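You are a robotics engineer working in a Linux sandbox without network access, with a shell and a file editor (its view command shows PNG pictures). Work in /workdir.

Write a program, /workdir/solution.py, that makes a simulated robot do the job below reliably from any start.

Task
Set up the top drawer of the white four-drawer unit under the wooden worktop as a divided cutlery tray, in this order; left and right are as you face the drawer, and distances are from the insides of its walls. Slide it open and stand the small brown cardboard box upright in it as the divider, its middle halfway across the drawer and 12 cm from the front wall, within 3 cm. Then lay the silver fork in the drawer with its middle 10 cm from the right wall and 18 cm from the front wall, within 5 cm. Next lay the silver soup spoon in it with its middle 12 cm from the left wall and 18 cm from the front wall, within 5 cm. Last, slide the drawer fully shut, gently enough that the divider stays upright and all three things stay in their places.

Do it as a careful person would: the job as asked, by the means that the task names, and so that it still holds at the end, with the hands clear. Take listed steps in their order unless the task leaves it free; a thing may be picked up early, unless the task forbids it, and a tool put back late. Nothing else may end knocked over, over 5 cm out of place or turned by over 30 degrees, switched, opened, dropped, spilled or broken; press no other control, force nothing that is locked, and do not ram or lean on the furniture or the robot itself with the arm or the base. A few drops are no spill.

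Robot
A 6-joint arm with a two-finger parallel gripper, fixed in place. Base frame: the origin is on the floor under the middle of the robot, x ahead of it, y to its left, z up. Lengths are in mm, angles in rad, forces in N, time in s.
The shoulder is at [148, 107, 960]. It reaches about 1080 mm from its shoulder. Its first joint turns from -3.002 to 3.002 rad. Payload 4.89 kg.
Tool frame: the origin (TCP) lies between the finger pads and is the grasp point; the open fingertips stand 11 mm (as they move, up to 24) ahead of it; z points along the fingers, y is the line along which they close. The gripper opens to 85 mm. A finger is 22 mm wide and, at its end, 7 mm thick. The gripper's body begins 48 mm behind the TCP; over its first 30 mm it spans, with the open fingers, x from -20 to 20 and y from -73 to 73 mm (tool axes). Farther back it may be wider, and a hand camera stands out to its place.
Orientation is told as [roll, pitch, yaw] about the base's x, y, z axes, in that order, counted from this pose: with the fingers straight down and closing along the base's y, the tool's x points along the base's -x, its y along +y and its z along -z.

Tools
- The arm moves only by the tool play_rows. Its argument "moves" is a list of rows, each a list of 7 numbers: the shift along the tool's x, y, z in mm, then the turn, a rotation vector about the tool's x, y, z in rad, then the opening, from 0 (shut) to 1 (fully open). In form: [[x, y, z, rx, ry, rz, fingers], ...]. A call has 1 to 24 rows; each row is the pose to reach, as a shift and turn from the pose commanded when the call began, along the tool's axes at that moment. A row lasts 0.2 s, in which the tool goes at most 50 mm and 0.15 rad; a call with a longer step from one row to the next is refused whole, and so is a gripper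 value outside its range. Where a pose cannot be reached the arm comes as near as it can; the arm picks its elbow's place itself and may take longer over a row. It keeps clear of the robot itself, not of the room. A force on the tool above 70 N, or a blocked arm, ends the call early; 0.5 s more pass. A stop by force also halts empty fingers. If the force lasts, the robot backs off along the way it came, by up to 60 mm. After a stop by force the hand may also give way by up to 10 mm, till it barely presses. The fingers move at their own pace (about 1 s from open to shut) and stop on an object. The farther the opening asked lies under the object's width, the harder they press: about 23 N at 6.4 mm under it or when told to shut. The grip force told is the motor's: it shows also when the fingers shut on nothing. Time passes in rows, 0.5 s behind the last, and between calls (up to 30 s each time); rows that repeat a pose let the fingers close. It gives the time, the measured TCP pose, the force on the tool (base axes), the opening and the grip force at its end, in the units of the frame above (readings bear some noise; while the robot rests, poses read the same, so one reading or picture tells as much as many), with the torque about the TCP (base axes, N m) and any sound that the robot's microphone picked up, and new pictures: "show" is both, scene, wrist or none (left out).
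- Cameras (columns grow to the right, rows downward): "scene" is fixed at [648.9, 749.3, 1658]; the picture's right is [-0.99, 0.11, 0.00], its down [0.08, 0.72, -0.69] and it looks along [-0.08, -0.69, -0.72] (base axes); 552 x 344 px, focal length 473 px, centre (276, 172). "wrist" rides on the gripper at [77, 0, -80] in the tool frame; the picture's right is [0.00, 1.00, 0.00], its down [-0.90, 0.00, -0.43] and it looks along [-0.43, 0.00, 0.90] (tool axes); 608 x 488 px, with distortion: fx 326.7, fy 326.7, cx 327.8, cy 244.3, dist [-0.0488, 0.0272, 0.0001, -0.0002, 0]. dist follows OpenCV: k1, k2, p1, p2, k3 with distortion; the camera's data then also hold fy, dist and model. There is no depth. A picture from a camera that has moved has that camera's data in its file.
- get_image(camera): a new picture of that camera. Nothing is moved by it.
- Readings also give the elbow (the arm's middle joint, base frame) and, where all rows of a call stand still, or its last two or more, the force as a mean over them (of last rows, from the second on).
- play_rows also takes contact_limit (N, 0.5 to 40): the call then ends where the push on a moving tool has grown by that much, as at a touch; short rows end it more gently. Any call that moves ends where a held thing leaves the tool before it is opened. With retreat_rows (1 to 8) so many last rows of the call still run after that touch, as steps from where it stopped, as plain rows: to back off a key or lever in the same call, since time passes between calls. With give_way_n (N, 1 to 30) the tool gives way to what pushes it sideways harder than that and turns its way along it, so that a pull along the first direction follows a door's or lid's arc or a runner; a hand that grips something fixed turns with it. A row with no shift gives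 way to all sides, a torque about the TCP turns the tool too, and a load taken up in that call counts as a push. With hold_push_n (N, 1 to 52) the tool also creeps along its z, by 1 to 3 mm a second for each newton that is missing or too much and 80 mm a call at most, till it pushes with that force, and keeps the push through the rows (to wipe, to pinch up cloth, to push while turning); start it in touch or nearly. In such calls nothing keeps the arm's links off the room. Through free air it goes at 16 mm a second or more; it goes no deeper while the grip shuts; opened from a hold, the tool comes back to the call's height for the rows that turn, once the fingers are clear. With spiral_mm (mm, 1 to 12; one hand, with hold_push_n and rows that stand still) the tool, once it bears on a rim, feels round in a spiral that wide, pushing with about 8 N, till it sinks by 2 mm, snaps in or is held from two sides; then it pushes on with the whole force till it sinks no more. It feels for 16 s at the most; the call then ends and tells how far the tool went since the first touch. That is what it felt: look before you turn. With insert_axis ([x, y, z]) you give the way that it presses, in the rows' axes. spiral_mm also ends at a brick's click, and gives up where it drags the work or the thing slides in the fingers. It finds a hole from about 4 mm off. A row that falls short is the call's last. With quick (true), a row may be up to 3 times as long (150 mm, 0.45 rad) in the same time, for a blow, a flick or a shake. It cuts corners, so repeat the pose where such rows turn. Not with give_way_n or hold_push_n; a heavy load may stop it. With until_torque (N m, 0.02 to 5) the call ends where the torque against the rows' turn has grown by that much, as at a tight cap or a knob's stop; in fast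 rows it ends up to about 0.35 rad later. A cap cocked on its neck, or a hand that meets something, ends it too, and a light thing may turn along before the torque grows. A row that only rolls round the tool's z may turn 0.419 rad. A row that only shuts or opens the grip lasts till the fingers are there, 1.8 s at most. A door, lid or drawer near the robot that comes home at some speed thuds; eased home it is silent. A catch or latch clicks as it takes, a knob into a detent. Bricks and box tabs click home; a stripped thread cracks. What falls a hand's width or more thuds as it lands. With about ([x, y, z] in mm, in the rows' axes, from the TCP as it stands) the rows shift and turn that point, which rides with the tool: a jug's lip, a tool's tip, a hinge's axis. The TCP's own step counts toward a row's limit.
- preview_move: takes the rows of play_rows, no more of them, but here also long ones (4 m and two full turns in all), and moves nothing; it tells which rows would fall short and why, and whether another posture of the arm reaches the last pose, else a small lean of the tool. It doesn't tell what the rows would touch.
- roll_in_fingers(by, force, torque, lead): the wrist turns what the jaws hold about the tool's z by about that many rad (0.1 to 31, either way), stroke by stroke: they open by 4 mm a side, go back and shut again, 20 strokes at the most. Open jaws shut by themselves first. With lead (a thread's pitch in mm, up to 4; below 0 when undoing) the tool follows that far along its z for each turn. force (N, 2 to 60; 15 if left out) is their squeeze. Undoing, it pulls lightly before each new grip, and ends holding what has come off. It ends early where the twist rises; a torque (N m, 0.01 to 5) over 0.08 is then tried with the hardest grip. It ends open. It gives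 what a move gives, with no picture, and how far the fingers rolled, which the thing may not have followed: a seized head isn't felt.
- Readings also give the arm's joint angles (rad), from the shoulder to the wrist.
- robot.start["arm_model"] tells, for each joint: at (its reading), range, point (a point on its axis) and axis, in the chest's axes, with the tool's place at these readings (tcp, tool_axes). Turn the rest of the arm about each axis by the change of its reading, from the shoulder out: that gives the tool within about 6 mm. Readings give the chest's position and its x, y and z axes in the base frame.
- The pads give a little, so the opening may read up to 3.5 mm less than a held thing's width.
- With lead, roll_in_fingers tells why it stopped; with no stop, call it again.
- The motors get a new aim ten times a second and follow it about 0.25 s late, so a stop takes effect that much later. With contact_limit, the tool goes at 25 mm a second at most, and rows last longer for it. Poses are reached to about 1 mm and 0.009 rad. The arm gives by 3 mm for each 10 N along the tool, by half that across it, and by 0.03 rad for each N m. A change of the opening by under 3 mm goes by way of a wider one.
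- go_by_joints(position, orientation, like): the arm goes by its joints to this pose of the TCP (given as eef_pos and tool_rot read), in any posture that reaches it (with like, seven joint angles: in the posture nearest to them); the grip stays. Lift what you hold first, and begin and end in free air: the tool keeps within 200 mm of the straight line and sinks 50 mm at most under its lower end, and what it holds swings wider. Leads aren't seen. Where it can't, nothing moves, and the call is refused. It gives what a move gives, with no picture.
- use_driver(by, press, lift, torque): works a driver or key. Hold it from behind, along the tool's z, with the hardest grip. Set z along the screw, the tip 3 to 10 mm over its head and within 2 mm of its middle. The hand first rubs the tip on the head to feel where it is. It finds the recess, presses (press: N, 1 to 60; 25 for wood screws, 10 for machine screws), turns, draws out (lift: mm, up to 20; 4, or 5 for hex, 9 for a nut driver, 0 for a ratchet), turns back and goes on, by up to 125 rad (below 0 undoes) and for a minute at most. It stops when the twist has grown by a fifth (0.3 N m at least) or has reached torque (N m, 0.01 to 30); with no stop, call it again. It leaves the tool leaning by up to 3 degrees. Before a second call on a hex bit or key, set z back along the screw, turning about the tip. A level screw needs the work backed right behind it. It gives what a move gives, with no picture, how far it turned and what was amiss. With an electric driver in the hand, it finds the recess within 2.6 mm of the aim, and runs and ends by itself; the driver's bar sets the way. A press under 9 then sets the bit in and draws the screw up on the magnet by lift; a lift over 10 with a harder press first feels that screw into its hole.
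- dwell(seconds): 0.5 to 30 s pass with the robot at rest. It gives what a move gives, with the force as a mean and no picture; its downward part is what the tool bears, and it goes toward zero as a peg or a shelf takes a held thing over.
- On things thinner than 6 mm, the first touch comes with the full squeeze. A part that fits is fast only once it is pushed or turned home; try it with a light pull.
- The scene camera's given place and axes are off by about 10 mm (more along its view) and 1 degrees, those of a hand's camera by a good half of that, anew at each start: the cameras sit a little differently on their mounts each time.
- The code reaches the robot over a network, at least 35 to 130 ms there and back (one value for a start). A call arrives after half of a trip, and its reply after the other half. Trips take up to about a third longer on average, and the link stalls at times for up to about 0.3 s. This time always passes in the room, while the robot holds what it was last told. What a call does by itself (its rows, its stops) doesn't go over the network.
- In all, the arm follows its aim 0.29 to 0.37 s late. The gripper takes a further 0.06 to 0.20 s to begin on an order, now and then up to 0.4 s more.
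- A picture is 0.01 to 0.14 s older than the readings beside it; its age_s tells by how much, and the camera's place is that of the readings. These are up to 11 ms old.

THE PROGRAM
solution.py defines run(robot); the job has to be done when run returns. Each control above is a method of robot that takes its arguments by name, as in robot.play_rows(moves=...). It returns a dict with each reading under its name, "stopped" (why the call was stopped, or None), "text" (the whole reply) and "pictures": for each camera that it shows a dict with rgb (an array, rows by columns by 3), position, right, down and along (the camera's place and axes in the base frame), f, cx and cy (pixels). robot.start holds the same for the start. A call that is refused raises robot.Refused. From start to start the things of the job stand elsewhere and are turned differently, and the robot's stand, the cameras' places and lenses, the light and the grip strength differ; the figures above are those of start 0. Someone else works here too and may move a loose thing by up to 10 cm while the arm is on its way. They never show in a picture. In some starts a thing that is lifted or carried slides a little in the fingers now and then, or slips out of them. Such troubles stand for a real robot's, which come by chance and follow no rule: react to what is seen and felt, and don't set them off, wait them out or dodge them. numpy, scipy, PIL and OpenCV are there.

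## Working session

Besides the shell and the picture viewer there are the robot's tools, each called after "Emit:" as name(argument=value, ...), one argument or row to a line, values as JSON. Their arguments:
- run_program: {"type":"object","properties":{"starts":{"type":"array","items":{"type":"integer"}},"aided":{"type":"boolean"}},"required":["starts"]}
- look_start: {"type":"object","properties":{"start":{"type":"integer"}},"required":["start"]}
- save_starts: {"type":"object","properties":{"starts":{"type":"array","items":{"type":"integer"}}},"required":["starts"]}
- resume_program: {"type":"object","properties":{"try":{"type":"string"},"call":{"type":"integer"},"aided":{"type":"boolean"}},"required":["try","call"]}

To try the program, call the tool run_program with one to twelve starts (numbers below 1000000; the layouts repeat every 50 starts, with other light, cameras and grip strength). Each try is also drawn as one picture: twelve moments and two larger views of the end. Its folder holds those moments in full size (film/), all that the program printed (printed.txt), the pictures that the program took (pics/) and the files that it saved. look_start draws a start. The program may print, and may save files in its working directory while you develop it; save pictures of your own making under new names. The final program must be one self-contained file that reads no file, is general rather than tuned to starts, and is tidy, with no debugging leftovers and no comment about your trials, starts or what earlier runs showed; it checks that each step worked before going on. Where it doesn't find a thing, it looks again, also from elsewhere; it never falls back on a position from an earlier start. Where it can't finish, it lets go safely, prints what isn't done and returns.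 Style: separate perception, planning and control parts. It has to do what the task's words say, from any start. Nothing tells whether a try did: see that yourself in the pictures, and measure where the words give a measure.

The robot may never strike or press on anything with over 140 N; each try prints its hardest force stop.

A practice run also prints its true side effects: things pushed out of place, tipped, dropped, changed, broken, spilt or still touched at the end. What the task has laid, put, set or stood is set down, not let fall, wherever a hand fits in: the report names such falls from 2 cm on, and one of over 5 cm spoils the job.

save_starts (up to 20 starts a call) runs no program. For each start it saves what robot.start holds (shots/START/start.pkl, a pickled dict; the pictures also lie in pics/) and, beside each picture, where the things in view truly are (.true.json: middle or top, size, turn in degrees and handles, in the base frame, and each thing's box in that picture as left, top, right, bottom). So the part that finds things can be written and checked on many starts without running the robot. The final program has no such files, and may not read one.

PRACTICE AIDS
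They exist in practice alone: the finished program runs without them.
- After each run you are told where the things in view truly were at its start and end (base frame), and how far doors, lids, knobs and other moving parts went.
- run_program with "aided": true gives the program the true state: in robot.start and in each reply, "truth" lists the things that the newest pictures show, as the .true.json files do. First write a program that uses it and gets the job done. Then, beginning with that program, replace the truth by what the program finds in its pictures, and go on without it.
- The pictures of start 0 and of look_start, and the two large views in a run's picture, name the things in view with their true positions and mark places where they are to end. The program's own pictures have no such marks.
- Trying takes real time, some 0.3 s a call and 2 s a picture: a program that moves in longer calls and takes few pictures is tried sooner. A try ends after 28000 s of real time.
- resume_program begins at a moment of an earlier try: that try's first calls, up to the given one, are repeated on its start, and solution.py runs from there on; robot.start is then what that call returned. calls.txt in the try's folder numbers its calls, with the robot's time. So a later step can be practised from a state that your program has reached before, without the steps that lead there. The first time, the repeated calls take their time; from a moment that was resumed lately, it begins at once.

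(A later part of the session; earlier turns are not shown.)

Emit:
run_program(
  starts=[524,525,526,527,528,529,530,531,532,533,534,535],
)

```text
start 524: the program ran to its end; ended at 256 s after 109 calls; force stops 0; side effects: none; picture: runs/041_start524/film.png
truly, at the start (base frame, mm): top drawer middle [391.0, -947.0, 778.0], slid to 0.0 (shut 0.0, open 475.0); stock cube box middle [231.0, -833.0, 946.0], turned 180.0 degrees; fork middle [347.0, -895.0, 921.0], turned 104.0 degrees; soup spoon middle [119.0, -942.0, 919.0], turned 2.0 degrees
truly, at the end (base frame, mm): top drawer middle [391.0, -947.0, 778.0], slid to 0.0 (shut 0.0, open 475.0)
truly, parts that move: top drawer slides from 0 (shut) to 475 (open) mm: 0 at the start, 0 to 370.5 on the way, 0 at the end; kettle switch turns from 0 (shut) to 14 (open) degrees: 0 at the start, 0 to 0 on the way, 0 at the end; kettle lid turns from 0 (shut) to 82 (open) degrees: -0 at the start, -0 to -0 on the way, -0 at the end; second drawer slides from 0 (shut) to 475 (open) mm: 0 at the start, 0 to 0 on the way, 0 at the end; third drawer slides from 0 (shut) to 475 (open) mm: 0 at the start, 0 to 0 on the way, 0 at the end
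The cutlery tray is set up and the drawer is shut.

start 525: the program ran to its end; ended at 258 s after 123 calls; force stops 0; side effects: none; picture: runs/041_start525/film.png
truly, at the start (base frame, mm): top drawer middle [805.0, -464.0, 778.0], slid to 0.0 (shut 0.0, open 475.0); stock cube box middle [668.0, -409.0, 946.0], turned -135.0 degrees; fork middle [738.0, -447.0, 921.0], turned -125.0 degrees; soup spoon middle [612.0, -679.0, 919.0], turned 20.0 degrees
truly, at the end (base frame, mm): top drawer middle [805.0, -464.0, 778.0], slid to -0.0 (shut 0.0, open 475.0)
truly, parts that move: top drawer slides from 0 (shut) to 475 (open) mm: 0 at the start, 0 to 369 on the way, -0 at the end; kettle switch turns from 0 (shut) to 14 (open) degrees: 0 at the start, 0 to 0 on the way, 0 at the end; kettle lid turns from 0 (shut) to 82 (open) degrees: -0 at the start, -0 to -0 on the way, -0 at the end; second drawer slides from 0 (shut) to 475 (open) mm: 0 at the start, 0 to 0 on the way, 0 at the end; third drawer slides from 0 (shut) to 475 (open) mm: 0 at the start, 0 to 0 on the way, 0 at the end
The cutlery tray is set up and the drawer is shut.

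start 526: the program ran to its end; ended at 252 s after 113 calls; force stops 0; side effects: none; picture: runs/041_start526/film.png
truly, at the start (base frame, mm): top drawer middle [591.0, -847.0, 778.0], slid to 0.0 (shut 0.0, open 475.0); stock cube box middle [391.0, -751.0, 946.0], turned 180.0 degrees; fork middle [533.0, -700.0, 921.0], turned -67.0 degrees; soup spoon middle [318.0, -901.0, 919.0], turned 139.0 degrees
truly, at the end (base frame, mm): top drawer middle [591.0, -847.0, 778.0], slid to 0.0 (shut 0.0, open 475.0)
truly, parts that move: top drawer slides from 0 (shut) to 475 (open) mm: 0 at the start, 0 to 368.8 on the way, 0 at the end; kettle switch turns from 0 (shut) to 14 (open) degrees: 0 at the start, 0 to 0 on the way, 0 at the end; second drawer slides from 0 (shut) to 475 (open) mm: 0 at the start, 0 to 0 on the way, 0 at the end; third drawer slides from 0 (shut) to 475 (open) mm: 0 at the start, 0 to 0 on the way, 0 at the end
The cutlery tray is set up and the drawer is shut.

start 527: the program ran to its end; ended at 399 s after 189 calls; force stops 0; side effects: none; picture: runs/041_start527/film.png
truly, at the start (base frame, mm): top drawer middle [897.0, -259.0, 778.0], slid to 0.0 (shut 0.0, open 475.0); stock cube box middle [730.0, -440.0, 946.0], turned -90.0 degrees; fork middle [851.0, -281.0, 921.0], turned -82.0 degrees; soup spoon middle [953.0, -484.0, 919.0], turned 45.0 degrees
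truly, at the end (base frame, mm): top drawer middle [897.0, -259.0, 778.0], slid to -0.0 (shut 0.0, open 475.0)
truly, parts that move: top drawer slides from 0 (shut) to 475 (open) mm: 0 at the start, 0 to 368.6 on the way, -0 at the end; kettle switch turns from 0 (shut) to 14 (open) degrees: 0 at the start, 0 to 0 on the way, 0 at the end; kettle lid turns from 0 (shut) to 82 (open) degrees: -0 at the start, -0 to -0 on the way, -0 at the end; second drawer slides from 0 (shut) to 475 (open) mm: 0 at the start, 0 to 0 on the way, 0 at the end; third drawer slides from 0 (shut) to 475 (open) mm: 0 at the start, 0 to 0 on the way, 0 at the end
The box needs another go: it isn't properly in the fingers.
The fork needs another go: a move was cut short (stopped in row 3: the held thing left the tool; the commanded pose is now the measured one).
The cutlery tray is set up and the drawer is shut.

start 528: the program ran to its end; ended at 284 s after 131 calls; force stops 0; side effects: none; picture: runs/041_start528/film.png
truly, at the start (base frame, mm): top drawer middle [997.0, 41.0, 778.0], slid to 0.0 (shut 0.0, open 475.0); stock cube box middle [864.0, -137.0, 946.0], turned -90.0 degrees; fork middle [972.0, 8.0, 921.0], turned 179.0 degrees; soup spoon middle [982.0, -220.0, 919.0], turned 122.0 degrees
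truly, at the end (base frame, mm): top drawer middle [997.0, 41.0, 778.0], slid to 0.0 (shut 0.0, open 475.0)
truly, parts that move: top drawer slides from 0 (shut) to 475 (open) mm: 0 at the start, 0 to 369.6 on the way, 0 at the end; kettle switch turns from 0 (shut) to 14 (open) degrees: 0 at the start, 0 to 0 on the way, 0 at the end; kettle lid turns from 0 (shut) to 82 (open) degrees: -0 at the start, -0 to -0 on the way, -0 at the end; second drawer slides from 0 (shut) to 475 (open) mm: 0 at the start, 0 to 0 on the way, 0 at the end; third drawer slides from 0 (shut) to 475 (open) mm: 0 at the start, 0 to 0 on the way, 0 at the end
The spoon needs another go: it is no longer where it was.
The cutlery tray is set up and the drawer is shut.

start 529: the program ran to its end; ended at 393 s after 178 calls; force stops 0; side effects: none; picture: runs/041_start529/film.png
truly, at the start (base frame, mm): top drawer middle [641.0, -797.0, 778.0], slid to 0.0 (shut 0.0, open 475.0); stock cube box middle [526.0, -621.0, 946.0], turned 180.0 degrees; fork middle [614.0, -646.0, 921.0], turned 86.0 degrees; soup spoon middle [405.0, -786.0, 919.0], turned -7.0 degrees
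truly, at the end (base frame, mm): top drawer middle [641.0, -797.0, 778.0], slid to -0.0 (shut 0.0, open 475.0)
truly, parts that move: top drawer slides from 0 (shut) to 475 (open) mm: 0 at the start, 0 to 369.8 on the way, -0 at the end; kettle switch turns from 0 (shut) to 14 (open) degrees: 0 at the start, 0 to 0 on the way, 0 at the end; second drawer slides from 0 (shut) to 475 (open) mm: 0 at the start, 0 to 0 on the way, 0 at the end; third drawer slides from 0 (shut) to 475 (open) mm: 0 at the start, 0 to 0 on the way, 0 at the end
The box needs another go: it isn't properly in the fingers.
The fork needs another go: it is no longer where it was.
The fork needs another go: it isn't properly in the fingers.
The spoon needs another go: a move was cut short (stopped in row 10: the held thing left the tool; the commanded pose is now the measured one).
The cutlery tray is set up and the drawer is shut.

start 530: the program ran to its end; ended at 296 s after 135 calls; force stops 0; side effects: none; picture: runs/041_start530/film.png
truly, at the start (base frame, mm): top drawer middle [1147.0, 241.0, 778.0], slid to 0.0 (shut 0.0, open 475.0); stock cube box middle [962.0, 36.0, 946.0], turned -90.0 degrees; fork middle [1058.0, 217.0, 921.0], turned -107.0 degrees; soup spoon middle [1070.0, -1.0, 919.0], turned 94.0 degrees
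truly, at the end (base frame, mm): top drawer middle [1147.0, 241.0, 778.0], slid to -0.0 (shut 0.0, open 475.0)
truly, parts that move: top drawer slides from 0 (shut) to 475 (open) mm: 0 at the start, 0 to 370.3 on the way, -0 at the end; kettle switch turns from 0 (shut) to 14 (open) degrees: 0 at the start, 0 to 0 on the way, 0 at the end; second drawer slides from 0 (shut) to 475 (open) mm: 0 at the start, 0 to 0 on the way, 0 at the end; third drawer slides from 0 (shut) to 475 (open) mm: 0 at the start, 0 to 0 on the way, 0 at the end
The cutlery tray is set up and the drawer is shut.

start 531: the program ran to its end; ended at 649 s after 300 calls; force stops 0; side effects: none; picture: runs/041_start531/film.png
truly, at the start (base frame, mm): top drawer middle [847.0, 691.0, 778.0], slid to 0.0 (shut 0.0, open 475.0); stock cube box middle [675.0, 558.0, 946.0], turned -90.0 degrees; fork middle [806.0, 682.0, 921.0], turned -72.0 degrees; soup spoon middle [932.0, 404.0, 919.0], turned 63.0 degrees
truly, at the end (base frame, mm): top drawer middle [847.0, 691.0, 778.0], slid to -0.0 (shut 0.0, open 475.0)
truly, parts that move: top drawer slides from 0 (shut) to 475 (open) mm: 0 at the start, 0 to 369.9 on the way, -0 at the end; kettle switch turns from 0 (shut) to 14 (open) degrees: 0 at the start, 0 to 0 on the way, 0 at the end; kettle lid turns from 0 (shut) to 82 (open) degrees: -0 at the start, -0 to -0 on the way, -0 at the end; second drawer slides from 0 (shut) to 475 (open) mm: 0 at the start, 0 to 0 on the way, 0 at the end; third drawer slides from 0 (shut) to 475 (open) mm: 0 at the start, 0 to 0 on the way, 0 at the end
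The box needs another go: a move was cut short (stopped in row 14: the held thing left the tool; the commanded pose is now the measured one).
The box needs another go: a move was cut short (stopped in row 17: the held thing left the tool; the commanded pose is now the measured one).
The box needs another go: a move was cut short (stopped in row 20: the held thing left the tool; the commanded pose is now the measured one).
The box needs another go: it came to rest too high.
The fork needs another go: a move was cut short (stopped in row 10: the held thing left the tool; the commanded pose is now the measured one).
The fork needs another go: it is no longer where it was.
The fork needs another go: it isn't properly in the fingers.
The fork needs another go: a move was cut short (stopped in row 1: the held thing left the tool; the commanded pose is now the measured one).
The fork needs another go: it is no longer where it was.
The fork needs another go: a move was cut short (stopped in row 12: the held thing left the tool; the commanded pose is now the measured one).
The cutlery tray is set up and the drawer is shut.

start 532: the program ran to its end; ended at 241 s after 109 calls; force stops 0; side effects: none; picture: runs/041_start532/film.png
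truly, at the start (base frame, mm): top drawer middle [570.0, 911.0, 778.0], slid to 0.0 (shut 0.0, open 475.0); stock cube box middle [663.0, 747.0, 946.0], turned -45.0 degrees; fork middle [527.0, 817.0, 921.0], turned -137.0 degrees; soup spoon middle [744.0, 682.0, 919.0], turned 41.0 degrees
truly, at the end (base frame, mm): top drawer middle [570.0, 911.0, 778.0], slid to 0.0 (shut 0.0, open 475.0)
truly, parts that move: top drawer slides from 0 (shut) to 475 (open) mm: 0 at the start, 0 to 369.9 on the way, 0 at the end; kettle switch turns from 0 (shut) to 14 (open) degrees: 0 at the start, 0 to 0 on the way, 0 at the end; kettle lid turns from 0 (shut) to 82 (open) degrees: -0 at the start, -0 to -0 on the way, -0 at the end; second drawer slides from 0 (shut) to 475 (open) mm: 0 at the start, 0 to 0 on the way, 0 at the end; third drawer slides from 0 (shut) to 475 (open) mm: 0 at the start, 0 to 0 on the way, 0 at the end
The cutlery tray is set up and the drawer is shut.

start 533: the program ran to its end; ended at 266 s after 116 calls; force stops 0; side effects: none; picture: runs/041_start533/film.png
truly, at the start (base frame, mm): top drawer middle [1088.0, -181.0, 778.0], slid to 0.0 (shut 0.0, open 475.0); stock cube box middle [916.0, -165.0, 946.0], turned -135.0 degrees; fork middle [960.0, -87.0, 921.0], turned 144.0 degrees; soup spoon middle [897.0, -419.0, 919.0], turned -43.0 degrees
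truly, at the end (base frame, mm): top drawer middle [1088.0, -181.0, 778.0], slid to 0.0 (shut 0.0, open 475.0)
truly, parts that move: top drawer slides from 0 (shut) to 475 (open) mm: 0 at the start, 0 to 369.1 on the way, 0 at the end; kettle switch turns from 0 (shut) to 14 (open) degrees: 0 at the start, 0 to 0 on the way, 0 at the end; kettle lid turns from 0 (shut) to 82 (open) degrees: -0 at the start, -0 to -0 on the way, -0 at the end; second drawer slides from 0 (shut) to 475 (open) mm: 0 at the start, 0 to 0 on the way, 0 at the end; third drawer slides from 0 (shut) to 475 (open) mm: 0 at the start, 0 to 0 on the way, 0 at the end
The cutlery tray is set up and the drawer is shut.

start 534: the program ran to its end; ended at 407 s after 197 calls; force stops 0; side effects: none; picture: runs/041_start534/film.png
truly, at the start (base frame, mm): top drawer middle [997.0, 241.0, 778.0], slid to 0.0 (shut 0.0, open 475.0); stock cube box middle [838.0, 30.0, 946.0], turned -90.0 degrees; fork middle [905.0, 179.0, 921.0], turned 42.0 degrees; soup spoon middle [981.0, -62.0, 919.0], turned 120.0 degrees
truly, at the end (base frame, mm): top drawer middle [997.0, 241.0, 778.0], slid to -0.0 (shut 0.0, open 475.0)
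truly, parts that move: top drawer slides from 0 (shut) to 475 (open) mm: 0 at the start, 0 to 370.3 on the way, -0 at the end; kettle switch turns from 0 (shut) to 14 (open) degrees: 0 at the start, 0 to 0 on the way, 0 at the end; second drawer slides from 0 (shut) to 475 (open) mm: 0 at the start, 0 to 0 on the way, 0 at the end; third drawer slides from 0 (shut) to 475 (open) mm: 0 at the start, 0 to 0 on the way, 0 at the end
The box needs another go: it came to rest too high.
The fork needs another go: it isn't properly in the fingers.
The fork needs another go: it is no longer where it was.
The fork needs another go: it is no longer where it was.
The fork needs another go: it is no longer where it was.
The fork needs another go: a move was cut short (stopped in row 15: the held thing left the tool; the commanded pose is now the measured one).
The fork needs another go: it is no longer where it was.
The cutlery tray is set up and the drawer is shut.

start 535: the program ran to its end; ended at 351 s after 159 calls; force stops 0; side effects: none; picture: runs/041_start535/film.png
truly, at the start (base frame, mm): top drawer middle [640.0, -897.0, 778.0], slid to 0.0 (shut 0.0, open 475.0); stock cube box middle [592.0, -781.0, 946.0], turned 180.0 degrees; fork middle [606.0, -723.0, 921.0], turned -176.0 degrees; soup spoon middle [348.0, -961.0, 919.0], turned -158.0 degrees
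truly, at the end (base frame, mm): top drawer middle [640.0, -897.0, 778.0], slid to 0.0 (shut 0.0, open 475.0)
truly, parts that move: top drawer slides from 0 (shut) to 475 (open) mm: 0 at the start, 0 to 369.6 on the way, 0 at the end; kettle switch turns from 0 (shut) to 14 (open) degrees: 0 at the start, 0 to 0 on the way, 0 at the end; kettle lid turns from 0 (shut) to 82 (open) degrees: -0 at the start, -0 to -0 on the way, -0 at the end; second drawer slides from 0 (shut) to 475 (open) mm: 0 at the start, 0 to 0 on the way, 0 at the end; third drawer slides from 0 (shut) to 475 (open) mm: 0 at the start, 0 to 0 on the way, 0 at the end
The box needs another go: it came to rest too high.
The fork needs another go: a move was cut short (stopped in row 11: the held thing left the tool; the commanded pose is now the measured one).
The fork needs another go: it is no longer where it was.
The cutlery tray is set up and the drawer is shut.
```

```bash
cd /workdir/dev && python measure.py 041
```

```text
524 box front 124 side -6 miss 7 h72 | fork front 181 side 95 miss 6 h22 | spoon front 182 side 126 miss 7 h18 
525 box front 121 side 1 miss 1 h72 | fork front 177 side 106 miss 7 h22 | spoon front 184 side 123 miss 5 h18  (pull not seen)
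526 box front 121 side -3 miss 3 h72 | fork front 178 side 97 miss 4 h22 | spoon front 183 side 120 miss 3 h18  (pull not seen)
527 box front 121 side -7 miss 7 h72 | fork front 186 side 93 miss 9 h22 | spoon front 180 side 130 miss 10 h18 
528 box front 118 side -2 miss 3 h72 | fork front 175 side 100 miss 5 h22 | spoon front 174 side 121 miss 6 h18  (pull not seen)
529 box front 120 side 4 miss 4 h72 | fork front 188 side 105 miss 9 h22 | spoon front 180 side 117 miss 3 h18 
530 box front 128 side -0 miss 8 h72 | fork front 190 side 99 miss 10 h22 | spoon front 189 side 114 miss 10 h18  (pull not seen)
531 box front 121 side 4 miss 4 h72 | fork front 183 side 103 miss 4 h22 | spoon front 180 side 114 miss 6 h18  (pull not seen)
532 box front 122 side -4 miss 5 h72 | fork front 185 side 96 miss 6 h22 | spoon front 182 side 124 miss 5 h18 
533 box front 121 side 1 miss 1 h72 | fork front 182 side 102 miss 3 h22 | spoon front 178 side 120 miss 2 h18 
534 box front 116 side -6 miss 7 h72 | fork front 178 side 98 miss 3 h22 | spoon front 175 side 129 miss 10 h18  (pull not seen)
535 box front 115 side 4 miss 6 h72 | fork front 175 side 106 miss 8 h22 | spoon front 179 side 130 miss 10 h18  (pull not seen)
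```

View /workdir/view/a.png

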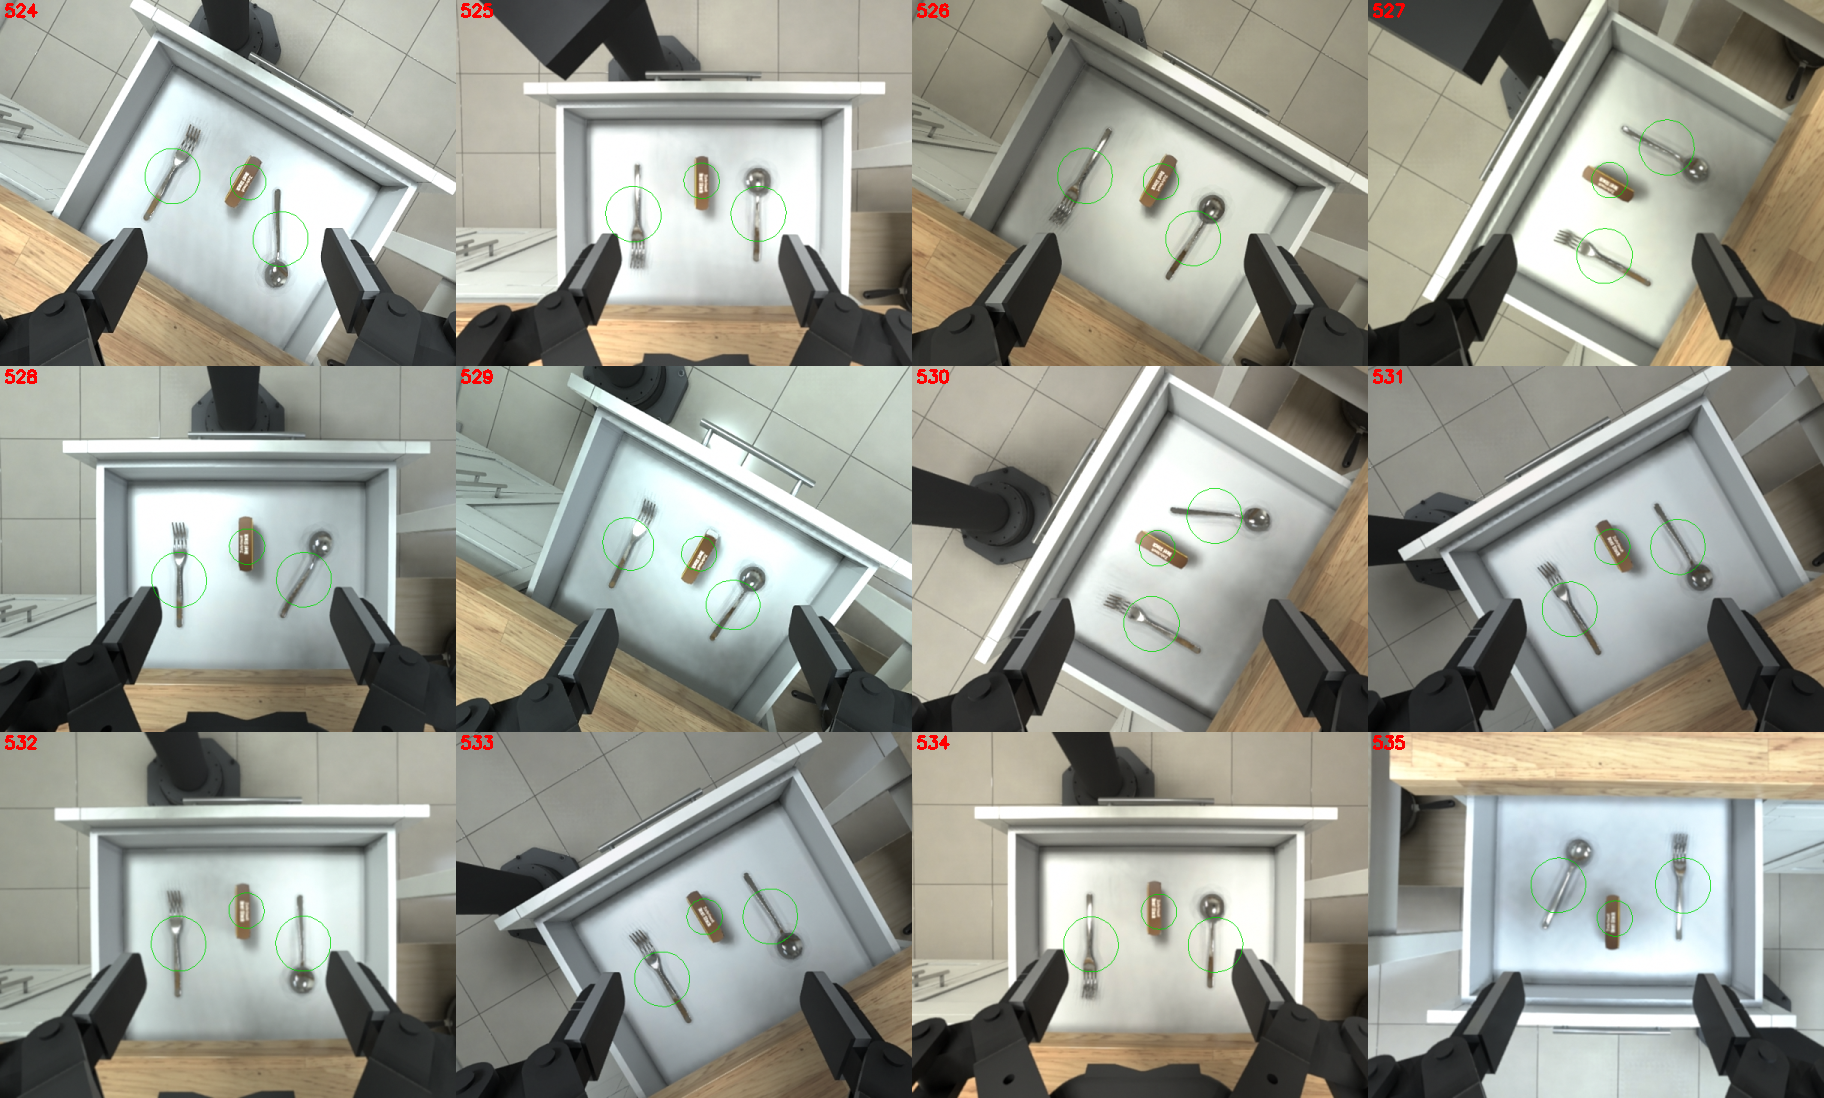

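Emit:
run_program(
  starts=[536,537,538,539,540,541,542,543,544,545,546,547],
)

```text
start 536: the program ran to its end; ended at 256 s after 123 calls; force stops 0; side effects: none; picture: runs/042_start536/film.png
truly, at the start (base frame, mm): top drawer middle [1047.0, -9.0, 778.0], slid to 0.0 (shut 0.0, open 475.0); stock cube box middle [892.0, -69.0, 946.0], turned -90.0 degrees; fork middle [977.0, -53.0, 921.0], turned -102.0 degrees; soup spoon middle [879.0, -324.0, 920.0], turned -67.0 degrees
truly, at the end (base frame, mm): top drawer middle [1047.0, -9.0, 778.0], slid to 0.0 (shut 0.0, open 475.0)
truly, parts that move: top drawer slides from 0 (shut) to 475 (open) mm: 0 at the start, 0 to 368.5 on the way, 0 at the end; kettle switch turns from 0 (shut) to 14 (open) degrees: 0 at the start, 0 to 0 on the way, 0 at the end; kettle lid turns from 0 (shut) to 82 (open) degrees: -0 at the start, -0 to -0 on the way, -0 at the end; second drawer slides from 0 (shut) to 475 (open) mm: 0 at the start, 0 to 0 on the way, 0 at the end; third drawer slides from 0 (shut) to 475 (open) mm: 0 at the start, 0 to 0 on the way, 0 at the end
The cutlery tray is set up and the drawer is shut.

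start 537: the program ran to its end; ended at 241 s after 112 calls; force stops 0; side effects: none; picture: runs/042_start537/film.png
truly, at the start (base frame, mm): top drawer middle [1017.0, -110.0, 778.0], slid to 0.0 (shut 0.0, open 475.0); stock cube box middle [768.0, -121.0, 946.0], turned -135.0 degrees; fork middle [891.0, -22.0, 921.0], turned -149.0 degrees; soup spoon middle [786.0, -329.0, 919.0], turned -88.0 degrees
truly, at the end (base frame, mm): top drawer middle [1017.0, -110.0, 778.0], slid to -0.0 (shut 0.0, open 475.0)
truly, parts that move: top drawer slides from 0 (shut) to 475 (open) mm: 0 at the start, 0 to 369.1 on the way, -0 at the end; kettle switch turns from 0 (shut) to 14 (open) degrees: 0 at the start, 0 to 0 on the way, 0 at the end; kettle lid turns from 0 (shut) to 82 (open) degrees: -0 at the start, -0 to -0 on the way, -0 at the end; second drawer slides from 0 (shut) to 475 (open) mm: 0 at the start, 0 to 0 on the way, 0 at the end; third drawer slides from 0 (shut) to 475 (open) mm: 0 at the start, 0 to 0 on the way, 0 at the end
The cutlery tray is set up and the drawer is shut.

start 538: the program ran to its end; ended at 257 s after 122 calls; force stops 0; side effects: none; picture: runs/042_start538/film.png
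truly, at the start (base frame, mm): top drawer middle [947.0, 191.0, 778.0], slid to 0.0 (shut 0.0, open 475.0); stock cube box middle [789.0, -8.0, 946.0], turned -90.0 degrees; fork middle [877.0, 190.0, 921.0], turned -65.0 degrees; soup spoon middle [913.0, -90.0, 919.0], turned -2.0 degrees
truly, at the end (base frame, mm): top drawer middle [947.0, 191.0, 778.0], slid to -0.0 (shut 0.0, open 475.0)
truly, parts that move: top drawer slides from 0 (shut) to 475 (open) mm: 0 at the start, 0 to 367.8 on the way, -0 at the end; kettle switch turns from 0 (shut) to 14 (open) degrees: 0 at the start, 0 to 0 on the way, 0 at the end; kettle lid turns from 0 (shut) to 82 (open) degrees: -0 at the start, -0 to -0 on the way, -0 at the end; second drawer slides from 0 (shut) to 475 (open) mm: 0 at the start, 0 to 0 on the way, 0 at the end; third drawer slides from 0 (shut) to 475 (open) mm: 0 at the start, 0 to 0 on the way, 0 at the end
The cutlery tray is set up and the drawer is shut.

start 539: the program ran to its end; ended at 427 s after 198 calls; force stops 0; side effects: none; picture: runs/042_start539/film.png
truly, at the start (base frame, mm): top drawer middle [875.0, -393.0, 778.0], slid to 0.0 (shut 0.0, open 475.0); stock cube box middle [685.0, -462.0, 946.0], turned -135.0 degrees; fork middle [782.0, -383.0, 921.0], turned 151.0 degrees; soup spoon middle [781.0, -570.0, 919.0], turned -9.0 degrees
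truly, at the end (base frame, mm): top drawer middle [875.0, -393.0, 778.0], slid to -0.0 (shut 0.0, open 475.0)
truly, parts that move: top drawer slides from 0 (shut) to 475 (open) mm: 0 at the start, 0 to 369.8 on the way, -0 at the end; kettle switch turns from 0 (shut) to 14 (open) degrees: 0 at the start, 0 to 0 on the way, 0 at the end; kettle lid turns from 0 (shut) to 82 (open) degrees: -0 at the start, -0 to -0 on the way, -0 at the end; second drawer slides from 0 (shut) to 475 (open) mm: 0 at the start, 0 to 0 on the way, 0 at the end; third drawer slides from 0 (shut) to 475 (open) mm: 0 at the start, 0 to 0 on the way, 0 at the end
The box needs another go: it isn't properly in the fingers.
The box needs another go: a move was cut short (stopped in row 14: the held thing left the tool; the commanded pose is now the measured one).
The spoon needs another go: it isn't properly in the fingers.
The spoon needs another go: it is no longer where it was.
The spoon needs another go: a move was cut short (stopped in row 14: the held thing left the tool; the commanded pose is now the measured one).
The spoon needs another go: a move was cut short (stopped in row 14: the held thing left the tool; the commanded pose is now the measured one).
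The cutlery tray is set up and the drawer is shut.

start 540: the program ran to its end; ended at 245 s after 108 calls; force stops 0; side effects: none; picture: runs/042_start540/film.png
truly, at the start (base frame, mm): top drawer middle [875.0, -393.0, 778.0], slid to 0.0 (shut 0.0, open 475.0); stock cube box middle [681.0, -469.0, 946.0], turned -135.0 degrees; fork middle [734.0, -311.0, 921.0], turned -36.0 degrees; soup spoon middle [852.0, -595.0, 919.0], turned 32.0 degrees
truly, at the end (base frame, mm): top drawer middle [875.0, -393.0, 778.0], slid to -0.0 (shut 0.0, open 475.0)
truly, parts that move: top drawer slides from 0 (shut) to 475 (open) mm: 0 at the start, 0 to 369 on the way, -0 at the end; kettle switch turns from 0 (shut) to 14 (open) degrees: 0 at the start, 0 to 0 on the way, 0 at the end; kettle lid turns from 0 (shut) to 82 (open) degrees: -0 at the start, -0 to -0 on the way, -0 at the end; second drawer slides from 0 (shut) to 475 (open) mm: 0 at the start, 0 to 0 on the way, 0 at the end; third drawer slides from 0 (shut) to 475 (open) mm: 0 at the start, 0 to 0 on the way, 0 at the end
The cutlery tray is set up and the drawer is shut.

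start 541: the program ran to its end; ended at 265 s after 124 calls; force stops 0; side effects: none; picture: runs/042_start541/film.png
truly, at the start (base frame, mm): top drawer middle [875.0, -535.0, 778.0], slid to 0.0 (shut 0.0, open 475.0); stock cube box middle [643.0, -556.0, 946.0], turned -135.0 degrees; fork middle [725.0, -447.0, 921.0], turned 140.0 degrees; soup spoon middle [683.0, -659.0, 919.0], turned -154.0 degrees
truly, at the end (base frame, mm): top drawer middle [875.0, -535.0, 778.0], slid to -0.0 (shut 0.0, open 475.0)
truly, parts that move: top drawer slides from 0 (shut) to 475 (open) mm: 0 at the start, 0 to 369.5 on the way, -0 at the end; kettle switch turns from 0 (shut) to 14 (open) degrees: 0 at the start, 0 to 0 on the way, 0 at the end; kettle lid turns from 0 (shut) to 82 (open) degrees: -0 at the start, -0 to -0 on the way, -0 at the end; second drawer slides from 0 (shut) to 475 (open) mm: 0 at the start, 0 to 0 on the way, 0 at the end; third drawer slides from 0 (shut) to 475 (open) mm: 0 at the start, 0 to 0 on the way, 0 at the end
The fork needs another go: a move was cut short (stopped in row 3: the held thing left the tool; the commanded pose is now the measured one).
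The cutlery tray is set up and the drawer is shut.

start 542: the program ran to its end; ended at 250 s after 116 calls; force stops 0; side effects: none; picture: runs/042_start542/film.png
truly, at the start (base frame, mm): top drawer middle [605.0, 876.0, 778.0], slid to 0.0 (shut 0.0, open 475.0); stock cube box middle [599.0, 622.0, 946.0], turned -45.0 degrees; fork middle [488.0, 731.0, 921.0], turned 9.0 degrees; soup spoon middle [814.0, 654.0, 919.0], turned 95.0 degrees
truly, at the end (base frame, mm): top drawer middle [605.0, 876.0, 778.0], slid to -0.0 (shut 0.0, open 475.0)
truly, parts that move: top drawer slides from 0 (shut) to 475 (open) mm: 0 at the start, 0 to 370.7 on the way, -0 at the end; kettle switch turns from 0 (shut) to 14 (open) degrees: 0 at the start, 0 to 0 on the way, 0 at the end; kettle lid turns from 0 (shut) to 82 (open) degrees: -0 at the start, -0 to -0 on the way, -0 at the end; second drawer slides from 0 (shut) to 475 (open) mm: 0 at the start, 0 to 0 on the way, 0 at the end; third drawer slides from 0 (shut) to 475 (open) mm: 0 at the start, 0 to 0 on the way, 0 at the end; tap spout turns from 0 (shut) to 60 (open) degrees: 0 at the start, 0 to 0 on the way, 0 at the end
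The fork needs another go: it is no longer where it was.
The cutlery tray is set up and the drawer is shut.

start 543: the program ran to its end; ended at 347 s after 163 calls; force stops 0; side effects: none; picture: runs/042_start543/film.png
truly, at the start (base frame, mm): top drawer middle [947.0, 491.0, 778.0], slid to 0.0 (shut 0.0, open 475.0); stock cube box middle [780.0, 280.0, 946.0], turned -90.0 degrees; fork middle [741.0, 443.0, 921.0], turned -117.0 degrees; soup spoon middle [1073.0, 256.0, 919.0], turned 86.0 degrees
truly, at the end (base frame, mm): top drawer middle [947.0, 491.0, 778.0], slid to -0.0 (shut 0.0, open 475.0)
truly, parts that move: top drawer slides from 0 (shut) to 475 (open) mm: 0 at the start, 0 to 370.6 on the way, -0 at the end; kettle switch turns from 0 (shut) to 14 (open) degrees: 0 at the start, 0 to 0 on the way, 0 at the end; second drawer slides from 0 (shut) to 475 (open) mm: 0 at the start, 0 to 0 on the way, 0 at the end; third drawer slides from 0 (shut) to 475 (open) mm: 0 at the start, 0 to 0 on the way, 0 at the end; tap spout turns from 0 (shut) to 60 (open) degrees: 0 at the start, 0 to 0 on the way, 0 at the end; kettle lid turns from 0 (shut) to 82 (open) degrees: -0 at the start, -0 to -0 on the way, -0 at the end
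The fork needs another go: it isn't properly in the fingers.
The spoon needs another go: it is no longer where it was.
The cutlery tray is set up and the drawer is shut.

start 544: the program ran to its end; ended at 271 s after 121 calls; force stops 0; side effects: none; picture: runs/042_start544/film.png
truly, at the start (base frame, mm): top drawer middle [875.0, -464.0, 778.0], slid to 0.0 (shut 0.0, open 475.0); stock cube box middle [703.0, -498.0, 946.0], turned -135.0 degrees; fork middle [645.0, -402.0, 921.0], turned 56.0 degrees; soup spoon middle [764.0, -593.0, 919.0], turned -148.0 degrees
truly, at the end (base frame, mm): top drawer middle [875.0, -464.0, 778.0], slid to 0.0 (shut 0.0, open 475.0)
truly, parts that move: top drawer slides from 0 (shut) to 475 (open) mm: 0 at the start, 0 to 370.4 on the way, 0 at the end; kettle switch turns from 0 (shut) to 14 (open) degrees: 0 at the start, 0 to 0 on the way, 0 at the end; kettle lid turns from 0 (shut) to 82 (open) degrees: -0 at the start, -0 to -0 on the way, -0 at the end; second drawer slides from 0 (shut) to 475 (open) mm: 0 at the start, 0 to 0 on the way, 0 at the end; third drawer slides from 0 (shut) to 475 (open) mm: 0 at the start, 0 to 0 on the way, 0 at the end
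The spoon needs another go: it is no longer where it was.
The cutlery tray is set up and the drawer is shut.

start 545: the program ran to its end; ended at 267 s after 130 calls; force stops 0; side effects: none; picture: runs/042_start545/film.png
truly, at the start (base frame, mm): top drawer middle [805.0, -464.0, 778.0], slid to 0.0 (shut 0.0, open 475.0); stock cube box middle [606.0, -542.0, 946.0], turned -135.0 degrees; fork middle [641.0, -440.0, 921.0], turned -38.0 degrees; soup spoon middle [720.0, -659.0, 919.0], turned -104.0 degrees
truly, at the end (base frame, mm): top drawer middle [805.0, -464.0, 778.0], slid to -0.0 (shut 0.0, open 475.0)
truly, parts that move: top drawer slides from 0 (shut) to 475 (open) mm: 0 at the start, 0 to 366.6 on the way, -0 at the end; kettle switch turns from 0 (shut) to 14 (open) degrees: 0 at the start, 0 to 0 on the way, 0 at the end; kettle lid turns from 0 (shut) to 82 (open) degrees: -0 at the start, -0 to -0 on the way, -0 at the end; second drawer slides from 0 (shut) to 475 (open) mm: 0 at the start, 0 to 0 on the way, 0 at the end; third drawer slides from 0 (shut) to 475 (open) mm: 0 at the start, 0 to 0 on the way, 0 at the end
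The fork needs another go: it is no longer where it was.
The cutlery tray is set up and the drawer is shut.

start 546: the program ran to its end; ended at 226 s after 106 calls; force stops 0; side effects: none; picture: runs/042_start546/film.png
truly, at the start (base frame, mm): top drawer middle [535.0, 875.0, 778.0], slid to 0.0 (shut 0.0, open 475.0); stock cube box middle [564.0, 682.0, 946.0], turned -45.0 degrees; fork middle [484.0, 810.0, 921.0], turned -93.0 degrees; soup spoon middle [663.0, 755.0, 919.0], turned -103.0 degrees
truly, at the end (base frame, mm): top drawer middle [535.0, 875.0, 778.0], slid to 0.0 (shut 0.0, open 475.0)
truly, parts that move: top drawer slides from 0 (shut) to 475 (open) mm: 0 at the start, 0 to 369.9 on the way, 0 at the end; kettle switch turns from 0 (shut) to 14 (open) degrees: 0 at the start, 0 to 0 on the way, 0 at the end; kettle lid turns from 0 (shut) to 82 (open) degrees: -0 at the start, -0 to -0 on the way, -0 at the end; second drawer slides from 0 (shut) to 475 (open) mm: 0 at the start, 0 to 0 on the way, 0 at the end; third drawer slides from 0 (shut) to 475 (open) mm: 0 at the start, 0 to 0 on the way, 0 at the end
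The cutlery tray is set up and the drawer is shut.

start 547: the program ran to its end; ended at 349 s after 168 calls; force stops 0; side effects: none; picture: runs/042_start547/film.png
truly, at the start (base frame, mm): top drawer middle [734.0, -676.0, 778.0], slid to 0.0 (shut 0.0, open 475.0); stock cube box middle [544.0, -658.0, 946.0], turned -135.0 degrees; fork middle [645.0, -602.0, 921.0], turned -58.0 degrees; soup spoon middle [609.0, -752.0, 919.0], turned 0.0 degrees
truly, at the end (base frame, mm): top drawer middle [734.0, -676.0, 778.0], slid to 0.0 (shut 0.0, open 475.0); second drawer middle [734.0, -676.0, 635.0], slid to 0.0 (shut 0.0, open 475.0)
truly, parts that move: top drawer slides from 0 (shut) to 475 (open) mm: 0 at the start, 0 to 366.2 on the way, 0 at the end; kettle switch turns from 0 (shut) to 14 (open) degrees: 0 at the start, 0 to 0 on the way, 0 at the end; kettle lid turns from 0 (shut) to 82 (open) degrees: -0 at the start, -0 to -0 on the way, -0 at the end; second drawer slides from 0 (shut) to 475 (open) mm: 0 at the start, 0 to 0 on the way, 0 at the end; third drawer slides from 0 (shut) to 475 (open) mm: 0 at the start, 0 to 0 on the way, 0 at the end
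The box needs another go: a move was cut short (stopped in row 7: the held thing left the tool; the commanded pose is now the measured one).
The box needs another go: it is no longer where it was.
The spoon needs another go: a move was cut short (stopped in row 10: the held thing left the tool; the commanded pose is now the measured one).
The cutlery tray is set up and the drawer is shut.
```

```bash
cd /workdir/dev && python measure.py 042
```

```text
536 box front 120 side -5 miss 5 h72 | fork front 178 side 98 miss 3 h22 | spoon front 173 side 127 miss 9 h18  (pull not seen)
537 box front 122 side 1 miss 2 h72 | fork front 180 side 99 miss 1 h22 | spoon front 184 side 121 miss 4 h18 
538 box front 121 side -6 miss 6 h72 | fork front 182 side 95 miss 6 h22 | spoon front 181 side 126 miss 6 h18 
539 box front 116 side -4 miss 6 h72 | fork front 171 side 95 miss 11 h22 | spoon front 179 side 126 miss 6 h18  (pull not seen)
540 box front 119 side -7 miss 7 h72 | fork front 176 side 90 miss 11 h22 | spoon front 180 side 130 miss 10 h18  (pull not seen)
541 box front 131 side 1 miss 11 h72 | fork front 189 side 97 miss 9 h22 | spoon front 191 side 116 miss 12 h18  (pull not seen)
542 box front 114 side 7 miss 9 h72 | fork front 176 side 106 miss 7 h22 | spoon front 174 side 111 miss 11 h18  (pull not seen)
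543 box front 124 side -1 miss 4 h72 | fork front 185 side 102 miss 5 h22 | spoon front 188 side 124 miss 9 h18  (pull not seen)
544 box front 116 side 2 miss 5 h72 | fork front 174 side 105 miss 8 h22 | spoon front 171 side 122 miss 9 h18  (pull not seen)
545 box front 120 side 3 miss 3 h72 | fork front 175 side 105 miss 7 h22 | spoon front 181 side 124 miss 4 h18  (pull not seen)
546 box front 121 side 5 miss 5 h72 | fork front 177 side 107 miss 7 h22 | spoon front 182 side 117 miss 3 h18 
547 box front 124 side -4 miss 5 h72 | fork front 181 side 98 miss 2 h22 | spoon front 183 side 122 miss 3 h18 
```

View /workdir/view/a.png

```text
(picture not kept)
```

Emit:
run_program(
  starts=[548,549],
)

```text
start 548: the program ran to its end; ended at 251 s after 120 calls; force stops 0; side effects: none; picture: runs/043_start548/film.png
truly, at the start (base frame, mm): top drawer middle [805.0, -535.0, 778.0], slid to 0.0 (shut 0.0, open 475.0); stock cube box middle [620.0, -544.0, 946.0], turned -135.0 degrees; fork middle [647.0, -426.0, 921.0], turned -141.0 degrees; soup spoon middle [715.0, -677.0, 919.0], turned 54.0 degrees
truly, at the end (base frame, mm): top drawer middle [805.0, -535.0, 778.0], slid to 0.0 (shut 0.0, open 475.0)
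truly, parts that move: top drawer slides from 0 (shut) to 475 (open) mm: 0 at the start, 0 to 367.3 on the way, 0 at the end; kettle switch turns from 0 (shut) to 14 (open) degrees: 0 at the start, 0 to 0 on the way, 0 at the end; second drawer slides from 0 (shut) to 475 (open) mm: 0 at the start, 0 to 0 on the way, 0 at the end; third drawer slides from 0 (shut) to 475 (open) mm: 0 at the start, 0 to 0 on the way, 0 at the end
The cutlery tray is set up and the drawer is shut.

start 549: the program ran to its end; ended at 306 s after 146 calls; force stops 0; side effects: none; picture: runs/043_start549/film.png
truly, at the start (base frame, mm): top drawer middle [1047.0, 241.0, 778.0], slid to 0.0 (shut 0.0, open 475.0); stock cube box middle [902.0, 132.0, 946.0], turned -90.0 degrees; fork middle [1036.0, 241.0, 921.0], turned -132.0 degrees; soup spoon middle [1089.0, -11.0, 919.0], turned -97.0 degrees
truly, at the end (base frame, mm): top drawer middle [1047.0, 241.0, 778.0], slid to -0.0 (shut 0.0, open 475.0)
truly, parts that move: top drawer slides from 0 (shut) to 475 (open) mm: 0 at the start, 0 to 369.5 on the way, -0 at the end; kettle switch turns from 0 (shut) to 14 (open) degrees: 0 at the start, 0 to 0 on the way, 0 at the end; second drawer slides from 0 (shut) to 475 (open) mm: 0 at the start, 0 to 0 on the way, 0 at the end; third drawer slides from 0 (shut) to 475 (open) mm: 0 at the start, 0 to 0 on the way, 0 at the end
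The fork needs another go: it is no longer where it was.
The cutlery tray is set up and the drawer is shut.
```

```bash
cd /workdir; (cd dev && python measure.py 043); for r in runs/039_start500 runs/042_start547 runs/043_start549; do cmp solution.py $r/solution.py && echo same; done; grep -c "development hook" solution.py
P="runs/039_*/printed.txt runs/04[0-3]_*/printed.txt"
echo tries $(ls $P | wc -l) finished $(grep -l "tray is set up" $P | wc -l)
echo "left the tool:" $(grep -l "left the tool" $P | wc -l) tries, $(cat $P | grep -c "left the tool") times
echo "any lost/bad grip or slid:" $(grep -lE "left the tool|properly in the fingers|rest too high" $P | wc -l) tries, $(cat $P | grep -cE "left the tool|properly in the fingers|rest too high") times
echo "not where it was:" $(grep -l "no longer where" $P | wc -l); cat $P | sed 's/(.*//' | sort | uniq -c
```

```text
548 box front 115 side -5 miss 7 h72 | fork front 187 side 96 miss 8 h22 | spoon front 180 side 120 miss 1 h18 
549 box front 120 side -1 miss 1 h72 | fork front 178 side 99 miss 2 h22 | spoon front 180 side 124 miss 4 h18 
same
same
same
0
tries 50 finished 50
left the tool: 15 tries, 24 times
any lost/bad grip or slid: 19 tries, 41 times
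not where it was: 22
      7 The box needs another go: a move was cut short 
      4 The box needs another go: it came to rest too high.
      1 The box needs another go: it is no longer where it was.
      5 The box needs another go: it isn't properly in the fingers.
     50 The cutlery tray is set up and the drawer is shut.
     10 The fork needs another go: a move was cut short 
     17 The fork needs another go: it is no longer where it was.
      6 The fork needs another go: it isn't properly in the fingers.
      7 The spoon needs another go: a move was cut short 
      8 The spoon needs another go: it is no longer where it was.
      2 The spoon needs another go: it isn't properly in the fingers.
```

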